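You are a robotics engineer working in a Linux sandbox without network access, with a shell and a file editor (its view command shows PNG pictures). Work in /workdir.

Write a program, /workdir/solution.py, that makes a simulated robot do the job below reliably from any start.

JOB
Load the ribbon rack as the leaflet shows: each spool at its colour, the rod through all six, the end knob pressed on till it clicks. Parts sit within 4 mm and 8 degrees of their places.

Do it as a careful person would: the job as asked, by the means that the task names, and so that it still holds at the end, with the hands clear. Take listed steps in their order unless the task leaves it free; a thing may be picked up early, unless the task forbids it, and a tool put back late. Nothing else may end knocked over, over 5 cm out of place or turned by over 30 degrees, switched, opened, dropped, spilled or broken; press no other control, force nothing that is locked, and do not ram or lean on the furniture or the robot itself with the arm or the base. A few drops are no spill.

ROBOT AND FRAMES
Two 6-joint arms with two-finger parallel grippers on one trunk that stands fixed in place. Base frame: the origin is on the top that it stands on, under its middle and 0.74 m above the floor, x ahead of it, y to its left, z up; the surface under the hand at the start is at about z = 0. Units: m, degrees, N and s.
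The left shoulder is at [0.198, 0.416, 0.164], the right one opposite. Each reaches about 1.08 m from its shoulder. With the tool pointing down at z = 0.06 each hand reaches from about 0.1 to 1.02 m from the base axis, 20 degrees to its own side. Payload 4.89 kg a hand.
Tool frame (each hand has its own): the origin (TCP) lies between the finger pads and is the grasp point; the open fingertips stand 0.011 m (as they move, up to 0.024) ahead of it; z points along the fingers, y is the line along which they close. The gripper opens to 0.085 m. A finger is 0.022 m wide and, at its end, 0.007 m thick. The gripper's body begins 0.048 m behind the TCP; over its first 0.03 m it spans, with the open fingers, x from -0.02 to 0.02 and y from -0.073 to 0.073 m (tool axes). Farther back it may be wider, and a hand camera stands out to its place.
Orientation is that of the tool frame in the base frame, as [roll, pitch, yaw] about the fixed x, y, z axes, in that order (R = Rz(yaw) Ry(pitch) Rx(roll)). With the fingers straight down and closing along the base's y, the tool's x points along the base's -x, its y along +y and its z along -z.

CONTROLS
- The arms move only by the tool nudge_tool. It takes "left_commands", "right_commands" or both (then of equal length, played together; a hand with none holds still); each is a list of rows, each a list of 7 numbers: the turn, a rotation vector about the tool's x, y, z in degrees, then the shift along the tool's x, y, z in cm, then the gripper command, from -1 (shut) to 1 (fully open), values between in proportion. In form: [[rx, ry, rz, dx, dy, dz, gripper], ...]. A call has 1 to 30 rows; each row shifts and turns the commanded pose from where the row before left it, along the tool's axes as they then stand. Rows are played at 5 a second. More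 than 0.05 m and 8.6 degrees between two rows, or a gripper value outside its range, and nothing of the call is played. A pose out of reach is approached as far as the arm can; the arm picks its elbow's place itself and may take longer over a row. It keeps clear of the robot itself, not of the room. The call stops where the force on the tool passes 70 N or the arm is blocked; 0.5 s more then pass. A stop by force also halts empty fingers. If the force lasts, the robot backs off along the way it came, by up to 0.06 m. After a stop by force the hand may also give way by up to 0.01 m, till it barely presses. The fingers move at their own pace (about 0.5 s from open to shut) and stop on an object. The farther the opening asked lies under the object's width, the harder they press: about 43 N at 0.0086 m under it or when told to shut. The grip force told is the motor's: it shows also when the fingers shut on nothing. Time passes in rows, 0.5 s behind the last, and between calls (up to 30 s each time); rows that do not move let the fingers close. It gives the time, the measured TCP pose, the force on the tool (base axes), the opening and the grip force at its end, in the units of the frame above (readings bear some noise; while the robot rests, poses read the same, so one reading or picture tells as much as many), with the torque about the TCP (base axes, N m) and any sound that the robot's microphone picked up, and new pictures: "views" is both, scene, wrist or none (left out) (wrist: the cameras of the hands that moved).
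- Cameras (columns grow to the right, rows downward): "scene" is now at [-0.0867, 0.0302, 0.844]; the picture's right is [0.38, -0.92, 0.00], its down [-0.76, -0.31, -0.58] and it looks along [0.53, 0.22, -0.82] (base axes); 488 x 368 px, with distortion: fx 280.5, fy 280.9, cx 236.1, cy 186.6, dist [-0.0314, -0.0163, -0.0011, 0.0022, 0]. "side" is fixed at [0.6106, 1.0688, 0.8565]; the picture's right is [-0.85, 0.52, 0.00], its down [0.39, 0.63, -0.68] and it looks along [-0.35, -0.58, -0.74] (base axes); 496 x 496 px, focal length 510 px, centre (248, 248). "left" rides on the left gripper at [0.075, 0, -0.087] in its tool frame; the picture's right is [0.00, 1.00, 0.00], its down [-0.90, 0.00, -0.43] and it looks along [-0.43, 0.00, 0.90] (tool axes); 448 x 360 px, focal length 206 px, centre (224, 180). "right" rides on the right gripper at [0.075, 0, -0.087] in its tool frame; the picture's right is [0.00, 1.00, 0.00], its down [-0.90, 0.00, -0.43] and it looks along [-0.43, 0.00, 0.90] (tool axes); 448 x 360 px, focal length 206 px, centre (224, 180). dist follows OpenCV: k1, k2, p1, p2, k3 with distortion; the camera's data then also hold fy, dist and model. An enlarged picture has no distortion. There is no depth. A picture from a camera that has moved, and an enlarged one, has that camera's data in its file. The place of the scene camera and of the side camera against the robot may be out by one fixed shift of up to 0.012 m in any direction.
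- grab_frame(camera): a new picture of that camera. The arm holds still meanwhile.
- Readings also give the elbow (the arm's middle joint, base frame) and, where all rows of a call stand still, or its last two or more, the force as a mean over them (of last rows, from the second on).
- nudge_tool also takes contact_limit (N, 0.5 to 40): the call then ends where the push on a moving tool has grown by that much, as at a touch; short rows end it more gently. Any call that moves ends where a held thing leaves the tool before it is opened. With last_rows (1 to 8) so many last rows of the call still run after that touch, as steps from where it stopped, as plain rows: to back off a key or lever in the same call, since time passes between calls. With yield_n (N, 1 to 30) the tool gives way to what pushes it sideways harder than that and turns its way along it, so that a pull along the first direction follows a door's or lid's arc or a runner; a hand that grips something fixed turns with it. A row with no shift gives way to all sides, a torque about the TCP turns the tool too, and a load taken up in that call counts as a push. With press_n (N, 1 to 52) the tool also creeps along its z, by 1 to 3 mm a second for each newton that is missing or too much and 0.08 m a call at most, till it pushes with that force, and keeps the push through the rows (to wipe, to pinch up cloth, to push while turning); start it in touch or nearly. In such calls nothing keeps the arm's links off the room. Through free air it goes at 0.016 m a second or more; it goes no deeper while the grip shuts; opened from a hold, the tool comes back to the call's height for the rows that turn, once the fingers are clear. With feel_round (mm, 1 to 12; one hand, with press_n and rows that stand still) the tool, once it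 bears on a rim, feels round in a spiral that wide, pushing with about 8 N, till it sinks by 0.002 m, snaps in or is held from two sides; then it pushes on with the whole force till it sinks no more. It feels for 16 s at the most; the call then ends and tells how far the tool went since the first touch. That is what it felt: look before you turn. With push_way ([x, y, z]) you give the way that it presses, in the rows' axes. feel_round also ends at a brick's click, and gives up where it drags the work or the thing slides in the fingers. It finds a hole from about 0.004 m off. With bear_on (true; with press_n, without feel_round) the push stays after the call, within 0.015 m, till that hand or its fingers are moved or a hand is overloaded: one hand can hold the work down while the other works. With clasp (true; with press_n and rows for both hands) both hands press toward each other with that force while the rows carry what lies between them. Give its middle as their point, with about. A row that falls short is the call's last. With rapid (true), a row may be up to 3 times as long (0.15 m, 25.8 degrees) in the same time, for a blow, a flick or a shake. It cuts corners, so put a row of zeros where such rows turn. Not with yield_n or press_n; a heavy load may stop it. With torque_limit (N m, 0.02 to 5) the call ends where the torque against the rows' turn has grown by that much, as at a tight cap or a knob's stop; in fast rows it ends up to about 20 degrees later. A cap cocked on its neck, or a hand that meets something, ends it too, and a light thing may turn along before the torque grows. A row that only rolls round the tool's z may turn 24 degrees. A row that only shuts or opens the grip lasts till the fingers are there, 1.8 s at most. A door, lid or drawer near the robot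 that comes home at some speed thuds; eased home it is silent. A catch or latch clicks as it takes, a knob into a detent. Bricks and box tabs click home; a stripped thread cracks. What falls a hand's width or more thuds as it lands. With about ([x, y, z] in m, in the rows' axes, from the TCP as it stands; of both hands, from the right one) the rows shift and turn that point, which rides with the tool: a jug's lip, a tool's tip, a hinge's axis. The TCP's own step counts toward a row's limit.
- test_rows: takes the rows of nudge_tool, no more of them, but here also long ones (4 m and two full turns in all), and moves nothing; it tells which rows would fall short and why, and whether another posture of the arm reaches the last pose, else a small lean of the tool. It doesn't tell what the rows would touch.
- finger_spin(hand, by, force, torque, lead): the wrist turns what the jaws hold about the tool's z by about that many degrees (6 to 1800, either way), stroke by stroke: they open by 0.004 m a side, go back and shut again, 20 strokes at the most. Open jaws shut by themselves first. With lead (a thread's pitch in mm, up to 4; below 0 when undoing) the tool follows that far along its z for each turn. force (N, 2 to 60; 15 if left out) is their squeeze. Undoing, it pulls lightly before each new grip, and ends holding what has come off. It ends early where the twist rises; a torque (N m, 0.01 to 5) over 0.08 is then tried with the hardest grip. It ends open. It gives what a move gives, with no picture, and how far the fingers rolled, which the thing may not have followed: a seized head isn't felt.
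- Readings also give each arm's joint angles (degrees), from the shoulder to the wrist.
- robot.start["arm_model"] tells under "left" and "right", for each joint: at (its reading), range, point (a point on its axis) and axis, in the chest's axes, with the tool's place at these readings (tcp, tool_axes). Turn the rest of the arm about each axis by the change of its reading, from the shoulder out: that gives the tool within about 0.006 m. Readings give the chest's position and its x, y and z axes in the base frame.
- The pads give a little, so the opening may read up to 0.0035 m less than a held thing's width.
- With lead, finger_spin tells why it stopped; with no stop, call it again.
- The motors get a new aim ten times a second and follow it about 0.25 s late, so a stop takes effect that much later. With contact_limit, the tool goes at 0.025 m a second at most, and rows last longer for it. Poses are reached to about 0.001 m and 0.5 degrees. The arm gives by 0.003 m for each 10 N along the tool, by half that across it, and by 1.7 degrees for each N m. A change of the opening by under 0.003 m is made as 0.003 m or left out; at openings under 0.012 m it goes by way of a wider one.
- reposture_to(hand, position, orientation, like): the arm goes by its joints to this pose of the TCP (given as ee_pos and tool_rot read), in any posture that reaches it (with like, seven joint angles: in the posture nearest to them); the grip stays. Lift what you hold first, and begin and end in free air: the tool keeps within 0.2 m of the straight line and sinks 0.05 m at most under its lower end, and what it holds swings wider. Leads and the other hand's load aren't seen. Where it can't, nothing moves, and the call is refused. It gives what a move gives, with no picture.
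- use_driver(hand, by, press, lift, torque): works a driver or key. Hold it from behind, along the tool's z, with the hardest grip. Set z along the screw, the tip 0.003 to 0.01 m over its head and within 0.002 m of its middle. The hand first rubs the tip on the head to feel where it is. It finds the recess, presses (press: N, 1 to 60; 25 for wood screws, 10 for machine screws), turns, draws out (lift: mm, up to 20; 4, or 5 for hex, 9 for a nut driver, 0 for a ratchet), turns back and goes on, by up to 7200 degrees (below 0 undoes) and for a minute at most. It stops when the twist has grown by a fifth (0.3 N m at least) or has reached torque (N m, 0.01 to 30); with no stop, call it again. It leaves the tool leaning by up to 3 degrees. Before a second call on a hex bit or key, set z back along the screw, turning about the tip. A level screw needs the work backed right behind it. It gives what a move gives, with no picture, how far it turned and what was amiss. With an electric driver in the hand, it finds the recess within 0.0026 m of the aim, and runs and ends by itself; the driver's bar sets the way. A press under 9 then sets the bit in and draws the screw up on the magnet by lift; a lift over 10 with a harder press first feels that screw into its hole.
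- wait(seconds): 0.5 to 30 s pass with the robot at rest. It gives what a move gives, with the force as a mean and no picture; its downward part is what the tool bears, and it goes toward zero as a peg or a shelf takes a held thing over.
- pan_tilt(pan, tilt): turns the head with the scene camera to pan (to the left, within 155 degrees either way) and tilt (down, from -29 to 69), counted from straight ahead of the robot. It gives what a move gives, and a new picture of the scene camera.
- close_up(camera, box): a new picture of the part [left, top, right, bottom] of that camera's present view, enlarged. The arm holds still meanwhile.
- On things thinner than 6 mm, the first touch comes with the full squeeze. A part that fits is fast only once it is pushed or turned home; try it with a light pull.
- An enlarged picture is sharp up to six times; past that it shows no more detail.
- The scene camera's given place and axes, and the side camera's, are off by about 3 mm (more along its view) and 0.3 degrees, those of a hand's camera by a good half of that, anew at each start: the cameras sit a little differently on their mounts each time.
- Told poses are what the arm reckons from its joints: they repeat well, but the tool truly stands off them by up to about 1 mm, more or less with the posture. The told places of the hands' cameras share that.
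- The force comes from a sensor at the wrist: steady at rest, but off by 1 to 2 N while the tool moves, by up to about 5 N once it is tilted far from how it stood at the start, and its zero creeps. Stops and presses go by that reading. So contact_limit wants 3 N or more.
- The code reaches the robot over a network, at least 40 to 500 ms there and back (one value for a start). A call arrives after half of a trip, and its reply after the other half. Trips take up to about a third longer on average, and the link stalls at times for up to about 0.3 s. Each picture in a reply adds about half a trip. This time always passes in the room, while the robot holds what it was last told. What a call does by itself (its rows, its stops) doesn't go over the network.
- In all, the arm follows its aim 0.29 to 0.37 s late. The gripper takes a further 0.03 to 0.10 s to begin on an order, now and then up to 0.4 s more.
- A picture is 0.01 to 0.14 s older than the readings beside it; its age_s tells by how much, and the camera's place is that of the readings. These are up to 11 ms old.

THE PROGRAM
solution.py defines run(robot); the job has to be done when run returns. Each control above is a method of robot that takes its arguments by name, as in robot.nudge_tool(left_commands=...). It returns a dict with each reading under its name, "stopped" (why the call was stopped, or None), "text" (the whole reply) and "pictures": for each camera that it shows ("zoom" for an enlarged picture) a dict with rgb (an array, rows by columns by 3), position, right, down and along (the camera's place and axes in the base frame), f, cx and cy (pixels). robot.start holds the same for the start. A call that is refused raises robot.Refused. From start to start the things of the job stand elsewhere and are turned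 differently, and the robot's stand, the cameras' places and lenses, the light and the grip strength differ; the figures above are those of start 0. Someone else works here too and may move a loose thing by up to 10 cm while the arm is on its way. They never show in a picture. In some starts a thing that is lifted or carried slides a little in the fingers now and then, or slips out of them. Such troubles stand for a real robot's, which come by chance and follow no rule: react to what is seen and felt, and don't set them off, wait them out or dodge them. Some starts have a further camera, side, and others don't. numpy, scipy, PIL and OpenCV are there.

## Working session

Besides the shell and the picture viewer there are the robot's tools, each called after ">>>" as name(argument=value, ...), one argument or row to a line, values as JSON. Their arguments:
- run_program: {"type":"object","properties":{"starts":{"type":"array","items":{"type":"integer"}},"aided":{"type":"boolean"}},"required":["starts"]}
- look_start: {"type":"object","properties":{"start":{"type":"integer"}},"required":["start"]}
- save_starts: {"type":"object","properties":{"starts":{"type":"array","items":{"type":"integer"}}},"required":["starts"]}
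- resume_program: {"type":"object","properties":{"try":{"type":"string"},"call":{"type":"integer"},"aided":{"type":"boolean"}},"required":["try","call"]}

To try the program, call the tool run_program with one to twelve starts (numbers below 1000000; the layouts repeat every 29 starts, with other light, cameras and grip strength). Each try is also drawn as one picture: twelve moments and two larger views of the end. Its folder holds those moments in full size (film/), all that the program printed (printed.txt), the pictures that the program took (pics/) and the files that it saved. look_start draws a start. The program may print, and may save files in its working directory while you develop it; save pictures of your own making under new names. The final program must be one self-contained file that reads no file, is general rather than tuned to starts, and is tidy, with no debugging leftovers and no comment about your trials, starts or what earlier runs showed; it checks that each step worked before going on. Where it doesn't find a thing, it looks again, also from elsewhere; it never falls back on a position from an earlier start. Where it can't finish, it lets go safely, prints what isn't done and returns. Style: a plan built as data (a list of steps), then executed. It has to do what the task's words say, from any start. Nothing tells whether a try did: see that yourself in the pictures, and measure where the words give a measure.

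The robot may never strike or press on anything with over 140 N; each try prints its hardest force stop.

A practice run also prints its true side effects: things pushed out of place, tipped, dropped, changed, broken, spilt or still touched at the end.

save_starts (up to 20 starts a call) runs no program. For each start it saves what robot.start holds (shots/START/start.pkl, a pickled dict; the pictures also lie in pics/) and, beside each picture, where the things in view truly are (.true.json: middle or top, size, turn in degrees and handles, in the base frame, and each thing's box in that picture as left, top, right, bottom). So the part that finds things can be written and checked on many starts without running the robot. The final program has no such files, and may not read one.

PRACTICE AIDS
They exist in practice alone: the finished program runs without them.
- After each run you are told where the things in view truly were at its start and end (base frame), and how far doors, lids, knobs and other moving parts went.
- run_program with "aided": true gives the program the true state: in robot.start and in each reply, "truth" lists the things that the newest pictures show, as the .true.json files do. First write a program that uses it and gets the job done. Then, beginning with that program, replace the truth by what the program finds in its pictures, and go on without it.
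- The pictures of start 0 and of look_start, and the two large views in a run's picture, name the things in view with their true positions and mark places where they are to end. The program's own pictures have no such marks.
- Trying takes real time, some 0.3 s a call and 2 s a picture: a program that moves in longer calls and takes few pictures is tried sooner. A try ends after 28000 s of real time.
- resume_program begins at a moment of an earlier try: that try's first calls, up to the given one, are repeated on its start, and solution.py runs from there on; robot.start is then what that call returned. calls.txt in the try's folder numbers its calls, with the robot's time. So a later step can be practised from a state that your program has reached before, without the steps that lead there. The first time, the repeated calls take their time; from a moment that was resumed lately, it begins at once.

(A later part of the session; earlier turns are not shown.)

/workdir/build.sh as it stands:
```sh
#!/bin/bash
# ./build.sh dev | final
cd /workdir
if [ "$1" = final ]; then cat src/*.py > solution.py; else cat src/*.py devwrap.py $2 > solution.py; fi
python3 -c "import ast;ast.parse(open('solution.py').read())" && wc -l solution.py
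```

```bash
cd /workdir && sed -n 607,640p runs/058_start5/log.txt; sed -n 326,422p src/i_job.py
```

```text
== press the knob on at the red end (call 521, cpu 26)
  #523 t=895.7   right x15 at [419.6, -57.9, 361.1] miss [0.6, 0.2, 0.3] 0.37deg F [0.3, -0.1, 0.9] w 46.1  
  #525 t=898.7   left x9 at [351.8, 391.6, 168.8] miss [-0.5, 1.4, 0.0] 0.10deg F [-0.2, 0.5, -0.8] w 30.1  
  #526 t=None close_up {'camera': 'left', 'box': [160, 75, 279, 170]}   
    fit [374.0, 339.5, 9.0] z[0.0, 0.0, 1.0] yaw -90.9 moved [0.9, -0.5, 0.0] found [1.0, 1.0, 1.0, 1.0, 0.39]
  #528 t=901.3   left x5 at [486.2, 507.4, 148.7] miss [0.3, -1.1, 0.1] 0.30deg F [-0.4, 0.2, -0.7] w 30.1  
  #529 t=None close_up {'camera': 'left', 'box': [179, 92, 268, 164]}   
    locate knob: [470.4, 481.9, 20.0] z[0.0, -0.0, -1.0] yaw 0.0 
  #530 t=903.2   left x1 at [486.5, 507.5, 148.8] miss [0.3, 0.1, 0.1] 0.23deg F [-0.4, 0.0, -0.7] w 46.1  
  #532 t=906.1   left x9 at [469.1, 495.8, 120.8] miss [0.1, 0.4, 0.4] 0.23deg F [-1.2, 1.3, -2.5] w 46.1  
  #533 t=None close_up {'camera': 'left', 'box': [178, 211, 268, 283]}   
    locate knob: [470.8, 482.4, 20.0] z[0.0, -0.0, -1.0] yaw 0.0 
  #534 t=908.7  {'cl': 5.0} left x6 at [469.5, 496.2, 94.9] miss [0.1, 0.3, -0.5] 0.16deg F [-1.4, 1.4, -2.4] w 46.1  
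  #535 t=912.0  {'cl': 5.0} left x12 at [469.3, 495.9, 35.1] miss [-0.1, 0.0, -0.3] 0.32deg F [-1.3, 1.2, -2.4] w 46.1  
  #536 t=913.4   left x1 at [469.3, 495.9, 35.2] miss [-0.1, 0.0, -0.2] 0.32deg F [-1.2, 1.1, -2.2] w 22.1  
  #537 t=914.7   left x2 at [469.0, 495.8, 69.9] miss [-0.4, -0.1, -0.5] 0.32deg F [-1.1, 1.0, -2.7] w 22.1  
  #539 t=922.0   left x30 at [240.5, 95.4, 114.9] miss [-0.4, -0.3, 0.6] 0.08deg F [-0.8, 0.6, -2.0] w 22.1  
  #540 t=923.9   left x5 at [160.3, 69.7, 113.0] miss [0.5, -0.4, 0.4] 0.14deg F [-1.0, 0.7, -1.9] w 22.1  
  #541 t=927.0  {'cl': 5.0} left x18 at [160.4, 69.8, 57.1] miss [0.6, -0.3, 29.5] 0.14deg F [-1.4, 0.7, -1.3] w 0.0 STOP stopped in row 13 (left hand): the held thing left the tool; the commanded pose is now the measured one 
!! TROUBLE the knob has slipped out of the fingers
== let go (call 541, cpu 27)
  #542 t=928.8 wait {'seconds': 1.0}   
  #543 t=932.5  {'cl': 15.0} left x14 at [160.3, 69.5, 127.4] miss [-0.1, -0.3, 0.3] 0.00deg F [-1.1, 0.4, -2.1] w 0.0  ['heard: thud, thud, thud, thud']
  #544 t=933.6  {'cl': 15.0} right x1 at [419.6, -57.6, 361.0] miss [0.0, 0.3, -0.1] 0.29deg F [0.2, 0.2, 0.8] w 46.1  
== take the hands clear (call 544, cpu 27)
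  #546 t=937.4   left x13 at [366.6, 285.2, 374.6] miss [0.1, -0.8, -0.8] 0.17deg F [-0.5, -0.2, -1.0] w 0.0  
  #547 t=939.2   left x1 at [366.6, 285.1, 375.0] miss [0.0, -0.1, 0.4] 0.09deg F [-0.6, 0.1, -0.8] w 84.8  
  #549 t=940.5   right x1 at [419.6, -57.6, 361.0] miss [0.6, 0.5, 0.2] 0.29deg F [0.2, 0.1, 0.6] w 46.1  
  #550 t=941.9   right x1 at [419.2, -57.9, 360.9] miss [-0.4, -0.3, -0.1] 0.17deg F [0.3, 0.0, 0.8] w 85.1  
== find the board (call 550, cpu 27)
== find the rack (call 550, cpu 27)
  #552 t=944.1   left x5 at [392.7, 456.8, 376.0] miss [0.2, -0.4, 0.6] 0.14deg F [-0.2, 0.3, -0.7] w 84.8  
  #554 t=947.0   right x8 at [335.0, 136.0, 352.9] miss [-1.0, -0.0, -0.3] 0.22deg F [0.3, -0.7, 1.0] w 85.1  
  #555 t=None close_up {'camera': 'right', 'box': [80, 0, 367, 231]}   
        self.review_rod()
        if table.rod_out() > 2.5 * MM:
            raise Trouble("the rod's head does not lie on the purple plate")

    # The knob.

    def fit_knob(self):
        """Press the knob onto the rod's tip, with the right fingers behind the rod's head, until it clicks."""
        body, table = self.body, self.table
        if "knob" in table.fitted:
            return
        self.refit_rack([self.look(key_points("rack", table.pose("rack"))[:4], 0.24, hands=["left"])])
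        self.inspect("knob")
        self.pick_up("knob", self.planner.knob_grips)
        self.back_rod()
        body.clicked = False
        if not any(self.offer_knob(drop) for drop in (0, 1.5 * MM, -1.5 * MM)):
            raise Trouble("the knob does not go onto the rod")
        self.squeeze(self.HELD_PRESS)
        self.release("left", WIDTH["knob"] + 8 * MM)
        if not body.clicked:
            self.push_knob()
        if not body.clicked:
            raise Trouble("the knob does not click")
        table.fitted["knob"] = KNOB_HOME
        body.expect_free("left", body.play({hand: straight(body.aim[hand], self.way_out.pop(hand)) for hand in HANDS}))
        for hand in HANDS:
            self.rise(hand, Planner.HOVER)

    def back_rod(self):
        """Set the shut right fingers behind the rod's head."""
        body, table = self.body, self.table
        rack, end = table.pose("rack"), place(ROD_HOME)[0] + ROD_LENGTH
        behind = self.planner.backstop(rack, end + 0.012)
        body.set_opening("right", 0.0)
        self.travel("right", raised(behind, Planner.HOVER), [behind])
        self.approach("right", behind)
        self.way_out["right"] = behind
        body.feel("right", self.planner.backstop(rack, end + 0.5 * MM), self.TOUCH, 2 * MM)

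    def offer_knob(self, drop):
        """Slide the knob onto the rod's tip, this much under the hole's middle. Returns whether it went on."""
        body, table = self.body, self.table
        if "left" in self.way_out:
            body.slide("left", self.way_out.pop("left"), 5 * MM)
        knob = raised(table.pose("rack") @ KNOB_HOME, -drop)
        far = with_part_at(knob @ shift(z=-0.03), body.held["left"][1])
        self.travel("left", raised(far, 0.03), [far], other_stays=True)
        self.refit_knob("left")
        held = body.held["left"][1]
        far, near, home = (with_part_at(knob @ shift(z=-gap), held) for gap in (0.03, 0.018, 0))
        self.approach("left", far)
        self.way_out["left"] = far
        self.approach("left", near)
        self.settle("left", near, 0.4 * MM, place(held))
        body.feel("left", moved(body.aim["left"], place(home) - place(near)), 4.0, 2 * MM)
        return self.way_to("left", home, axis(knob)) < 7 * MM

    def squeeze(self, most):
        """Move the hands toward each other until the knob clicks or they press so hard; ease off where they stand."""
        body, along = self.body, self.table.pose("rack")[:3, 0]
        aims, poses, unloaded = dict(body.aim), {hand: body.pose(hand) for hand in HANDS}, body.force("left")
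        steps = {"left": 1.2 * MM * along, "right": -0.8 * MM * along}
        for _ in range(25):
            stopped = body.play({hand: [moved(body.aim[hand], steps[hand])] for hand in HANDS})
            if body.clicked or stopped or (unloaded - body.force("left")) @ along > most:
                break
        else:
            raise Trouble("the hands find nothing to press on")
        eased = {hand: moved(aims[hand], -self.way_to(hand, poses[hand], along) * along) for hand in HANDS}
        body.play({hand: straight(body.aim[hand], eased[hand], 3 * MM) for hand in HANDS})

    def push_knob(self):
        """Press the knob, which hangs on the rod's tip, home with the corners of the shut left fingers."""
        body, knob = self.body, self.table.pose("rack") @ KNOB_HOME
        lean = angle_between(axis(body.aim["left"]), axis(knob))
        behind, home = (with_part_at(knob, inverse(leaning_grip(KNOB_HALF, 0.0, lean, WIDTH["knob"] + gap)))
                        for gap in (8 * MM, 0))
        self.way_out["left"] = behind
        body.slide("left", behind, 8 * MM)
        body.set_opening("left", 0.0)
        self.settle("left", behind)
        body.feel("left", moved(body.aim["left"], place(home) - place(behind)), 4.0, 2 * MM)
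        self.squeeze(self.MOST_PRESS)

    def check_knob(self):
        """See that the knob sits on the rod, against the red plate."""
        table = self.table
        rack = table.pose("rack")
        picture = self.look(np.vstack([key_points("knob", rack @ KNOB_HOME), key_points("rack", rack)[:4]]), 0.22,
                            dislike=above(apply(rack, [-PLATE_OUTER - 0.02, -0.03, 0])))
        self.refit_rack([picture])
        rack = table.pose("rack")
        knob = find_on_axis("knob", [picture], [rack @ KNOB_HOME], rack)
        if knob is None or distance(knob, rack @ KNOB_HOME) > 4 * MM:
            table.fitted.pop("knob")
            raise Trouble("the knob does not sit against the red plate")
```

```bash
cd /workdir && ./build.sh final && awk 'length>120' src/*.py | wc -l && cp solution.py solution_v7.py && rm -rf src_v7 && cp -r src src_v7 && grep -n "open(\|_log\|truth\|pickle\|print(" solution.py; python3 -m pyflakes solution.py 2>&1 | head
```

```text
2124 solution.py
0
2117:            print(f"Could not {step.what}: {trouble}.")
2124:    print("Not done: " + "; ".join(undone) + "." if undone else "The rack is loaded and the knob has clicked.")
python3.13: No module named pyflakes
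```

>>> run_program(
  starts=[493,494,495,496,497,498,499,500,501,502],
)

```text
start 493: the program ran to its end; ended at 790 s after 514 calls; force stops 0; side effects: none; picture: runs/059_start493/film.png
truly, at the start (base frame, m): ribbon rack middle [0.338, 0.327, 0.04], turned -107.0 degrees; red ribbon spool middle [0.203, 0.082, 0.02], turned -100.0 degrees; orange ribbon spool middle [0.399, 0.531, 0.022], turned 61.0 degrees; yellow ribbon spool middle [0.197, 0.18, 0.019], turned 55.0 degrees; green ribbon spool middle [0.319, 0.666, 0.022], turned 77.0 degrees; blue ribbon spool middle [0.4, 0.697, 0.022], turned 5.0 degrees; purple ribbon spool middle [0.256, 0.584, 0.022], turned 95.0 degrees; spool rod middle [0.458, 0.138, 0.03], turned 180.0 degrees; rod end knob middle [0.487, 0.533, 0.02], turned 115.0 degrees; storage label middle [0.267, 0.825, 0.075], turned -90.0 degrees; label feeder middle [0.293, 0.825, 0.038], turned -90.0 degrees; washing soda box middle [0.317, 0.965, 0.018], turned 3.0 degrees; liner box middle [0.317, 1.05, 0.02], turned -2.0 degrees; rod rest middle [0.457, 0.14, 0.02], turned -90.0 degrees; polishing cloth middle [0.285, -0.185, 0.019], its own corners [[0.326, -0.287, 0.002], [0.292, -0.167, 0.001], [0.291, -0.086, 0.001], [0.172, -0.256, 0.001]], 35% lying open; carton leaflet middle [0.516, 1.14, 0.133], turned -90.0 degrees
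truly, at the end (base frame, m): ribbon rack middle [0.367, 0.344, 0.04], turned -90.0 degrees; red ribbon spool middle [0.373, 0.425, 0.051], turned 0.0 degrees; orange ribbon spool middle [0.373, 0.393, 0.051], turned 0.0 degrees; yellow ribbon spool middle [0.373, 0.359, 0.051], turned 180.0 degrees; green ribbon spool middle [0.373, 0.328, 0.051], turned 0.0 degrees; blue ribbon spool middle [0.373, 0.297, 0.051], turned 0.0 degrees; purple ribbon spool middle [0.372, 0.265, 0.051], turned 0.0 degrees; spool rod middle [0.373, 0.34, 0.053], turned 180.0 degrees; rod end knob middle [0.373, 0.462, 0.053], turned 0.0 degrees; ribbon rack leaflet middle [0.631, 0.34, 0.142], turned -90.0 degrees; grey work board middle [0.472, 0.34, 0.005], turned -90.0 degrees; polishing cloth middle [0.285, -0.185, 0.019], its own corners [[0.326, -0.287, 0.002], [0.292, -0.167, 0.001], [0.291, -0.086, 0.001], [0.172, -0.256, 0.001]], 35% lying open; rod rest middle [0.457, 0.14, 0.02], turned -90.0 degrees
Could not put the red spool at its dot: the red spool has slipped out of the fingers.
Could not put the yellow spool at its dot: the left fingers shut to 0 mm, not to 56 mm.
Could not put the blue spool at its dot: something lies where the blue spool was to stand.
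The rack is loaded and the knob has clicked.

start 494: the program ran to its end; ended at 679 s after 449 calls; force stops 0; side effects: none; picture: runs/059_start494/film.png
truly, at the start (base frame, m): ribbon rack middle [0.311, -0.166, 0.04], turned -14.0 degrees; red ribbon spool middle [0.188, -0.589, 0.018], turned -24.0 degrees; orange ribbon spool middle [0.371, -0.031, 0.022], turned -89.0 degrees; yellow ribbon spool middle [0.198, -0.483, 0.021], turned 0.0 degrees; green ribbon spool middle [0.212, 0.09, 0.022], turned -73.0 degrees; blue ribbon spool middle [0.383, 0.052, 0.022], turned -117.0 degrees; purple ribbon spool middle [0.204, -0.034, 0.022], turned -121.0 degrees; spool rod middle [0.451, -0.453, 0.03], turned -179.0 degrees; rod end knob middle [0.463, -0.003, 0.02], turned -45.0 degrees; ribbon rack leaflet middle [0.622, -0.249, 0.142], turned -89.0 degrees; grey work board middle [0.463, -0.25, 0.005], turned -89.0 degrees; rod rest middle [0.45, -0.45, 0.02], turned -89.0 degrees; label feeder middle [0.293, 0.225, 0.038], turned -90.0 degrees; storage label middle [0.267, 0.225, 0.075], turned -90.0 degrees
truly, at the end (base frame, m): ribbon rack middle [0.351, -0.247, 0.04], turned -89.0 degrees; red ribbon spool middle [0.356, -0.166, 0.051], turned 1.0 degrees; orange ribbon spool middle [0.356, -0.198, 0.051], turned -179.0 degrees; yellow ribbon spool middle [0.357, -0.23, 0.051], turned -179.0 degrees; green ribbon spool middle [0.357, -0.263, 0.051], turned -179.0 degrees; blue ribbon spool middle [0.357, -0.295, 0.051], turned -179.0 degrees; purple ribbon spool middle [0.358, -0.327, 0.051], turned -179.0 degrees; spool rod middle [0.357, -0.251, 0.053], turned -179.0 degrees; rod end knob middle [0.355,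 -0.129, 0.053], turned 1.0 degrees; carton leaflet middle [0.515, 0.54, 0.133], turned -90.0 degrees; grey work board middle [0.463, -0.25, 0.005], turned -89.0 degrees; ribbon rack leaflet middle [0.622, -0.249, 0.142], turned -89.0 degrees; liner box middle [0.317, 0.45, 0.02], turned -2.0 degrees
Could not put the orange spool at its dot: the left hand touched something on its way in.
Could not put the green spool at its dot: the green spool has slipped out of the fingers.
The rack is loaded and the knob has clicked.

start 495: the program ran to its end; ended at 832 s after 557 calls; force stops 0; side effects: none; picture: runs/059_start495/film.png
truly, at the start (base frame, m): ribbon rack middle [0.375, 0.44, 0.04], turned -86.0 degrees; red ribbon spool middle [0.254, 0.014, 0.022], turned 169.0 degrees; orange ribbon spool middle [0.38, 0.615, 0.022], turned -75.0 degrees; yellow ribbon spool middle [0.215, 0.13, 0.022], turned -79.0 degrees; green ribbon spool middle [0.244, 0.711, 0.022], turned -90.0 degrees; blue ribbon spool middle [0.392, 0.701, 0.022], turned -105.0 degrees; purple ribbon spool middle [0.217, 0.599, 0.022], turned 103.0 degrees; spool rod middle [0.452, 0.154, 0.03], turned 180.0 degrees; rod end knob middle [0.464, 0.654, 0.02], turned 41.0 degrees; storage label middle [0.267, 0.825, 0.075], turned -90.0 degrees; label feeder middle [0.293, 0.825, 0.038], turned -90.0 degrees; rod rest middle [0.451, 0.156, 0.02], turned -90.0 degrees; washing soda box middle [0.317, 0.965, 0.018], turned 3.0 degrees; liner box middle [0.317, 1.05, 0.02], turned -2.0 degrees; ribbon rack leaflet middle [0.627, 0.355, 0.142], turned -90.0 degrees; carton leaflet middle [0.516, 1.14, 0.133], turned -90.0 degrees
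truly, at the end (base frame, m): ribbon rack middle [0.375, 0.407, 0.04], turned -90.0 degrees; red ribbon spool middle [0.382, 0.488, 0.051], turned 180.0 degrees; orange ribbon spool middle [0.381, 0.456, 0.051], turned 180.0 degrees; yellow ribbon spool middle [0.381, 0.423, 0.051], turned 0.0 degrees; green ribbon spool middle [0.381, 0.392, 0.051], turned 180.0 degrees; blue ribbon spool middle [0.381, 0.36, 0.051], turned 180.0 degrees; purple ribbon spool middle [0.38, 0.328, 0.051], turned 0.0 degrees; spool rod middle [0.381, 0.403, 0.053], turned 180.0 degrees; rod end knob middle [0.382, 0.525, 0.053], turned 180.0 degrees; ribbon rack leaflet middle [0.627, 0.355, 0.142], turned -90.0 degrees; grey work board middle [0.468, 0.356, 0.005], turned -90.0 degrees; polishing cloth middle [0.285, -0.185, 0.019], its own corners [[0.326, -0.287, 0.002], [0.292, -0.167, 0.001], [0.291, -0.086, 0.001], [0.172, -0.256, 0.001]], 35% lying open; rod rest middle [0.452, 0.156, 0.02], turned -90.0 degrees
Could not put the orange spool at its dot: the orange spool has slipped out of the fingers.
Could not put the yellow spool at its dot: the yellow spool has slipped out of the fingers.
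Could not put the green spool at its dot: the green spool has slipped out of the fingers.
Could not press the knob on at the red end: the knob has slipped out of the fingers.
The rack is loaded and the knob has clicked.

start 496: the program ran to its end; ended at 650 s after 388 calls; force stops 0; side effects: none; picture: runs/059_start496/film.png
truly, at the start (base frame, m): ribbon rack middle [0.326, 0.366, 0.04], turned -19.0 degrees; red ribbon spool middle [0.22, 0.036, 0.022], turned 105.0 degrees; orange ribbon spool middle [0.398, 0.535, 0.022], turned -147.0 degrees; yellow ribbon spool middle [0.275, 0.231, 0.022], turned 107.0 degrees; green ribbon spool middle [0.203, 0.639, 0.02], turned -148.0 degrees; blue ribbon spool middle [0.411, 0.688, 0.022], turned 73.0 degrees; purple ribbon spool middle [0.294, 0.546, 0.022], turned 171.0 degrees; spool rod middle [0.458, 0.138, 0.03], turned 180.0 degrees; rod end knob middle [0.437, 0.614, 0.02], turned -21.0 degrees; storage label middle [0.267, 0.825, 0.075], turned -90.0 degrees; label feeder middle [0.293, 0.825, 0.038], turned -90.0 degrees; washing soda box middle [0.317, 0.965, 0.018], turned 3.0 degrees; rod rest middle [0.457, 0.14, 0.02], turned -90.0 degrees; liner box middle [0.317, 1.05, 0.02], turned -2.0 degrees; carton leaflet middle [0.516, 1.14, 0.133], turned -90.0 degrees; ribbon rack leaflet middle [0.631, 0.34, 0.142], turned -90.0 degrees
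truly, at the end (base frame, m): ribbon rack middle [0.394, 0.357, 0.04], turned -90.0 degrees; red ribbon spool middle [0.4, 0.438, 0.051], turned 180.0 degrees; orange ribbon spool middle [0.4, 0.406, 0.051], turned 180.0 degrees; yellow ribbon spool middle [0.4, 0.374, 0.051], turned 0.0 degrees; green ribbon spool middle [0.4, 0.342, 0.051], turned 180.0 degrees; blue ribbon spool middle [0.4, 0.31, 0.051], turned 0.0 degrees; purple ribbon spool middle [0.4, 0.278, 0.051], turned 0.0 degrees; spool rod middle [0.4, 0.352, 0.053], turned 180.0 degrees; rod end knob middle [0.401, 0.475, 0.053], turned 180.0 degrees; ribbon rack leaflet middle [0.631, 0.34, 0.142], turned -90.0 degrees; grey work board middle [0.472, 0.34, 0.005], turned -90.0 degrees; polishing cloth middle [0.285, -0.185, 0.019], its own corners [[0.326, -0.287, 0.002], [0.292, -0.167, 0.001], [0.291, -0.086, 0.001], [0.172, -0.256, 0.001]], 35% lying open; rod rest middle [0.457, 0.14, 0.02], turned -90.0 degrees
The rack is loaded and the knob has clicked.

start 497: the program ran to its end; ended at 609 s after 393 calls; force stops 0; side effects: none; picture: runs/059_start497/film.png
truly, at the start (base frame, m): ribbon rack middle [0.347, 0.374, 0.04], turned -25.0 degrees; red ribbon spool middle [0.311, -0.047, 0.022], turned 4.0 degrees; orange ribbon spool middle [0.375, 0.552, 0.022], turned -4.0 degrees; yellow ribbon spool middle [0.218, 0.068, 0.022], turned 83.0 degrees; green ribbon spool middle [0.251, 0.704, 0.022], turned 150.0 degrees; blue ribbon spool middle [0.416, 0.693, 0.022], turned 150.0 degrees; purple ribbon spool middle [0.264, 0.557, 0.022], turned -113.0 degrees; spool rod middle [0.458, 0.138, 0.03], turned 180.0 degrees; rod end knob middle [0.47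, 0.54, 0.02], turned -159.0 degrees; storage label middle [0.267, 0.825, 0.075], turned -90.0 degrees; label feeder middle [0.293, 0.825, 0.038], turned -90.0 degrees; washing soda box middle [0.317, 0.965, 0.018], turned 3.0 degrees; liner box middle [0.317, 1.05, 0.02], turned -2.0 degrees; rod rest middle [0.457, 0.14, 0.02], turned -90.0 degrees; polishing cloth middle [0.285, -0.185, 0.019], its own corners [[0.326, -0.287, 0.002], [0.292, -0.167, 0.001], [0.291, -0.086, 0.001], [0.172, -0.256, 0.001]], 35% lying open; carton leaflet middle [0.516, 1.14, 0.133], turned -90.0 degrees
truly, at the end (base frame, m): ribbon rack middle [0.362, 0.354, 0.04], turned -90.0 degrees; red ribbon spool middle [0.368, 0.434, 0.051], turned 0.0 degrees; orange ribbon spool middle [0.368, 0.402, 0.051], turned 0.0 degrees; yellow ribbon spool middle [0.368, 0.369, 0.051], turned 180.0 degrees; green ribbon spool middle [0.368, 0.339, 0.051], turned 180.0 degrees; blue ribbon spool middle [0.368, 0.307, 0.051], turned 180.0 degrees; purple ribbon spool middle [0.368, 0.274, 0.051], turned 180.0 degrees; spool rod middle [0.368, 0.349, 0.053], turned 180.0 degrees; rod end knob middle [0.369, 0.472, 0.053], turned 0.0 degrees; ribbon rack leaflet middle [0.631, 0.34, 0.142], turned -90.0 degrees; grey work board middle [0.472, 0.34, 0.005], turned -90.0 degrees; polishing cloth middle [0.285, -0.185, 0.019], its own corners [[0.326, -0.287, 0.002], [0.292, -0.167, 0.001], [0.291, -0.086, 0.001], [0.172, -0.256, 0.001]], 35% lying open; rod rest middle [0.457, 0.14, 0.02], turned -90.0 degrees
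The rack is loaded and the knob has clicked.

start 498: the program ran to its end; ended at 738 s after 426 calls; force stops 0; side effects: none; picture: runs/059_start498/film.png
truly, at the start (base frame, m): ribbon rack middle [0.333, 0.359, 0.04], turned 104.0 degrees; red ribbon spool middle [0.316, 0.017, 0.022], turned -172.0 degrees; orange ribbon spool middle [0.385, 0.53, 0.022], turned -13.0 degrees; yellow ribbon spool middle [0.201, 0.115, 0.02], turned -67.0 degrees; green ribbon spool middle [0.244, 0.679, 0.022], turned 71.0 degrees; blue ribbon spool middle [0.363, 0.697, 0.022], turned -147.0 degrees; purple ribbon spool middle [0.234, 0.594, 0.022], turned 76.0 degrees; spool rod middle [0.458, 0.138, 0.03], turned 180.0 degrees; rod end knob middle [0.47, 0.482, 0.02], turned -40.0 degrees; storage label middle [0.267, 0.825, 0.075], turned -90.0 degrees; label feeder middle [0.293, 0.825, 0.038], turned -90.0 degrees; washing soda box middle [0.317, 0.965, 0.018], turned 3.0 degrees; rod rest middle [0.457, 0.14, 0.02], turned -90.0 degrees; liner box middle [0.317, 1.05, 0.02], turned -2.0 degrees; carton leaflet middle [0.516, 1.14, 0.133], turned -90.0 degrees; polishing cloth middle [0.285, -0.185, 0.019], its own corners [[0.326, -0.287, 0.002], [0.292, -0.167, 0.001], [0.291, -0.086, 0.001], [0.172, -0.256, 0.001]], 35% lying open
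truly, at the end (base frame, m): ribbon rack middle [0.363, 0.337, 0.04], turned -90.0 degrees; red ribbon spool middle [0.369, 0.418, 0.051], turned 180.0 degrees; orange ribbon spool middle [0.369, 0.386, 0.051], turned 0.0 degrees; yellow ribbon spool middle [0.369, 0.353, 0.051], turned 0.0 degrees; green ribbon spool middle [0.369, 0.323, 0.051], turned 180.0 degrees; blue ribbon spool middle [0.369, 0.291, 0.051], turned 180.0 degrees; purple ribbon spool middle [0.369, 0.257, 0.051], turned 0.0 degrees; spool rod middle [0.369, 0.333, 0.053], turned 180.0 degrees; rod end knob middle [0.369, 0.456, 0.053], turned 180.0 degrees; ribbon rack leaflet middle [0.631, 0.34, 0.142], turned -90.0 degrees; grey work board middle [0.472, 0.34, 0.005], turned -90.0 degrees; polishing cloth middle [0.285, -0.185, 0.019], its own corners [[0.326, -0.287, 0.002], [0.292, -0.167, 0.001], [0.291, -0.086, 0.001], [0.172, -0.256, 0.001]], 35% lying open; rod rest middle [0.457, 0.14, 0.02], turned -90.0 degrees
Could not put the red spool at its dot: something lies where the red spool was to stand.
The rack is loaded and the knob has clicked.

start 499: the program ran to its end; ended at 570 s after 386 calls; force stops 0; side effects: none; picture: runs/059_start499/film.png
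truly, at the start (base frame, m): ribbon rack middle [0.384, 0.343, 0.04], turned 12.0 degrees; red ribbon spool middle [0.263, -0.026, 0.022], turned -117.0 degrees; orange ribbon spool middle [0.377, 0.556, 0.022], turned -91.0 degrees; yellow ribbon spool middle [0.221, 0.188, 0.022], turned -27.0 degrees; green ribbon spool middle [0.268, 0.63, 0.022], turned -5.0 degrees; blue ribbon spool middle [0.414, 0.669, 0.022], turned 2.0 degrees; purple ribbon spool middle [0.256, 0.53, 0.022], turned -162.0 degrees; spool rod middle [0.446, 0.133, 0.03], turned 179.0 degrees; rod end knob middle [0.445, 0.456, 0.02], turned -55.0 degrees; rod rest middle [0.445, 0.135, 0.02], turned -91.0 degrees; polishing cloth middle [0.285, -0.185, 0.019], its own corners [[0.326, -0.287, 0.002], [0.292, -0.167, 0.001], [0.291, -0.086, 0.001], [0.172, -0.256, 0.001]], 35% lying open; grey work board middle [0.464, 0.335, 0.005], turned -91.0 degrees; ribbon rack leaflet middle [0.622, 0.332, 0.142], turned -91.0 degrees; storage label middle [0.267, 0.825, 0.075], turned -90.0 degrees; label feeder middle [0.293, 0.825, 0.038], turned -90.0 degrees
truly, at the end (base frame, m): ribbon rack middle [0.341, 0.341, 0.04], turned -91.0 degrees; red ribbon spool middle [0.348, 0.421, 0.051], turned 179.0 degrees; orange ribbon spool middle [0.347, 0.389, 0.051], turned 179.0 degrees; yellow ribbon spool middle [0.347, 0.357, 0.051], turned 179.0 degrees; green ribbon spool middle [0.346, 0.325, 0.051], turned 179.0 degrees; blue ribbon spool middle [0.345, 0.293, 0.051], turned -1.0 degrees; purple ribbon spool middle [0.345, 0.261, 0.051], turned -1.0 degrees; spool rod middle [0.346, 0.336, 0.053], turned 179.0 degrees; rod end knob middle [0.348, 0.459, 0.053], turned 179.0 degrees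; ribbon rack leaflet middle [0.622, 0.332, 0.142], turned -91.0 degrees; grey work board middle [0.464, 0.335, 0.005], turned -91.0 degrees; polishing cloth middle [0.285, -0.185, 0.019], its own corners [[0.326, -0.287, 0.002], [0.292, -0.167, 0.001], [0.291, -0.086, 0.001], [0.172, -0.256, 0.001]], 35% lying open; rod rest middle [0.445, 0.135, 0.02], turned -91.0 degrees
The rack is loaded and the knob has clicked.

start 500: the program ran to its end; ended at 669 s after 392 calls; force stops 0; side effects: none; picture: runs/059_start500/film.png
truly, at the start (base frame, m): ribbon rack middle [0.322, -0.177, 0.04], turned -178.0 degrees; red ribbon spool middle [0.282, -0.535, 0.022], turned 109.0 degrees; orange ribbon spool middle [0.338, -0.026, 0.022], turned 25.0 degrees; yellow ribbon spool middle [0.162, -0.489, 0.022], turned -156.0 degrees; green ribbon spool middle [0.146, 0.059, 0.019], turned 138.0 degrees; blue ribbon spool middle [0.329, 0.115, 0.022], turned 22.0 degrees; purple ribbon spool middle [0.195, -0.04, 0.022], turned -122.0 degrees; spool rod middle [0.406, -0.428, 0.03], turned -180.0 degrees; rod end knob middle [0.411, 0.028, 0.02], turned 14.0 degrees; ribbon rack leaflet middle [0.578, -0.225, 0.142], turned -90.0 degrees; grey work board middle [0.42, -0.226, 0.005], turned -90.0 degrees; rod rest middle [0.406, -0.426, 0.02], turned -90.0 degrees; storage label middle [0.217, 0.275, 0.075], turned -90.0 degrees; label feeder middle [0.243, 0.275, 0.038], turned -90.0 degrees
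truly, at the end (base frame, m): ribbon rack middle [0.322, -0.206, 0.04], turned -89.0 degrees; red ribbon spool middle [0.327, -0.125, 0.051], turned -179.0 degrees; orange ribbon spool middle [0.327, -0.157, 0.051], turned 1.0 degrees; yellow ribbon spool middle [0.328, -0.188, 0.051], turned 1.0 degrees; green ribbon spool middle [0.328, -0.22, 0.051], turned 1.0 degrees; blue ribbon spool middle [0.328, -0.253, 0.051], turned 1.0 degrees; purple ribbon spool middle [0.329, -0.284, 0.051], turned -179.0 degrees; spool rod middle [0.328, -0.21, 0.053], turned -179.0 degrees; rod end knob middle [0.327, -0.087, 0.053], turned 1.0 degrees; carton leaflet middle [0.466, 0.59, 0.133], turned -90.0 degrees; ribbon rack leaflet middle [0.578, -0.225, 0.142], turned -90.0 degrees; grey work board middle [0.42, -0.226, 0.005], turned -90.0 degrees; rod rest middle [0.406, -0.426, 0.02], turned -90.0 degrees; liner box middle [0.267, 0.5, 0.02], turned -2.0 degrees
The rack is loaded and the knob has clicked.

start 501: the program ran to its end; ended at 546 s after 378 calls; force stops 0; side effects: none; picture: runs/059_start501/film.png
truly, at the start (base frame, m): ribbon rack middle [0.353, 0.394, 0.04], turned 170.0 degrees; red ribbon spool middle [0.196, 0.074, 0.019], turned -41.0 degrees; orange ribbon spool middle [0.382, 0.56, 0.022], turned -90.0 degrees; yellow ribbon spool middle [0.29, 0.097, 0.022], turned -111.0 degrees; green ribbon spool middle [0.292, 0.706, 0.022], turned -111.0 degrees; blue ribbon spool middle [0.435, 0.718, 0.022], turned 9.0 degrees; purple ribbon spool middle [0.269, 0.531, 0.022], turned 150.0 degrees; spool rod middle [0.458, 0.138, 0.03], turned 180.0 degrees; rod end knob middle [0.466, 0.521, 0.02], turned 41.0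 degrees; storage label middle [0.267, 0.825, 0.075], turned -90.0 degrees; label feeder middle [0.293, 0.825, 0.038], turned -90.0 degrees; washing soda box middle [0.317, 0.965, 0.018], turned 3.0 degrees; liner box middle [0.317, 1.05, 0.02], turned -2.0 degrees; rod rest middle [0.457, 0.14, 0.02], turned -90.0 degrees; polishing cloth middle [0.285, -0.185, 0.019], its own corners [[0.326, -0.287, 0.002], [0.292, -0.167, 0.001], [0.291, -0.086, 0.001], [0.172, -0.256, 0.001]], 35% lying open; carton leaflet middle [0.516, 1.14, 0.133], turned -90.0 degrees
truly, at the end (base frame, m): ribbon rack middle [0.368, 0.356, 0.04], turned -91.0 degrees; red ribbon spool middle [0.374, 0.437, 0.051], turned -1.0 degrees; orange ribbon spool middle [0.374, 0.405, 0.051], turned 179.0 degrees; yellow ribbon spool middle [0.374, 0.373, 0.051], turned -1.0 degrees; green ribbon spool middle [0.373, 0.341, 0.051], turned 179.0 degrees; blue ribbon spool middle [0.373, 0.308, 0.051], turned -1.0 degrees; purple ribbon spool middle [0.373, 0.277, 0.051], turned 0.0 degrees; spool rod middle [0.374, 0.352, 0.053], turned 180.0 degrees; rod end knob middle [0.375, 0.474, 0.053], turned 180.0 degrees; ribbon rack leaflet middle [0.631, 0.34, 0.142], turned -90.0 degrees; grey work board middle [0.472, 0.34, 0.005], turned -90.0 degrees; polishing cloth middle [0.285, -0.185, 0.019], its own corners [[0.326, -0.287, 0.002], [0.292, -0.167, 0.001], [0.291, -0.086, 0.001], [0.172, -0.256, 0.001]], 35% lying open; rod rest middle [0.457, 0.14, 0.02], turned -90.0 degrees
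The rack is loaded and the knob has clicked.

start 502: the program ran to its end; ended at 689 s after 461 calls; force stops 0; side effects: none; picture: runs/059_start502/film.png
truly, at the start (base frame, m): ribbon rack middle [0.317, 0.326, 0.04], turned -81.0 degrees; red ribbon spool middle [0.202, 0.049, 0.022], turned -116.0 degrees; orange ribbon spool middle [0.367, 0.534, 0.022], turned -89.0 degrees; yellow ribbon spool middle [0.281, 0.103, 0.022], turned -89.0 degrees; green ribbon spool middle [0.199, 0.632, 0.022], turned 116.0 degrees; blue ribbon spool middle [0.38, 0.607, 0.022], turned -95.0 degrees; purple ribbon spool middle [0.211, 0.438, 0.022], turned -2.0 degrees; spool rod middle [0.447, 0.112, 0.03], turned -179.0 degrees; rod end knob middle [0.453, 0.577, 0.02], turned 95.0 degrees; storage label middle [0.267, 0.825, 0.075], turned -90.0 degrees; label feeder middle [0.293, 0.825, 0.038], turned -90.0 degrees; washing soda box middle [0.317, 0.965, 0.018], turned 3.0 degrees; liner box middle [0.317, 1.05, 0.02], turned -2.0 degrees; rod rest middle [0.446, 0.115, 0.02], turned -89.0 degrees; polishing cloth middle [0.285, -0.185, 0.019], its own corners [[0.326, -0.287, 0.002], [0.292, -0.167, 0.001], [0.291, -0.086, 0.001], [0.172, -0.256, 0.001]], 35% lying open; ribbon rack leaflet middle [0.617, 0.316, 0.142], turned -89.0 degrees
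truly, at the end (base frame, m): ribbon rack middle [0.35, 0.332, 0.04], turned -90.0 degrees; red ribbon spool middle [0.356, 0.414, 0.051], turned 0.0 degrees; orange ribbon spool middle [0.356, 0.382, 0.051], turned 0.0 degrees; yellow ribbon spool middle [0.356, 0.349, 0.051], turned 0.0 degrees; green ribbon spool middle [0.356, 0.318, 0.051], turned 0.0 degrees; blue ribbon spool middle [0.356, 0.286, 0.051], turned -180.0 degrees; purple ribbon spool middle [0.357, 0.253, 0.051], turned -180.0 degrees; spool rod middle [0.356, 0.328, 0.053], turned -180.0 degrees; rod end knob middle [0.355, 0.451, 0.053], turned 0.0 degrees; ribbon rack leaflet middle [0.617, 0.316, 0.142], turned -89.0 degrees; grey work board middle [0.459, 0.315, 0.005], turned -89.0 degrees; rod rest middle [0.447, 0.115, 0.02], turned -89.0 degrees; polishing cloth middle [0.285, -0.185, 0.019], its own corners [[0.326, -0.287, 0.002], [0.292, -0.167, 0.001], [0.291, -0.086, 0.001], [0.172, -0.256, 0.001]], 35% lying open
Could not put the orange spool at its dot: the orange spool has slipped out of the fingers.
Could not put the green spool at its dot: the green spool has slipped out of the fingers.
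The rack is loaded and the knob has clicked.
```

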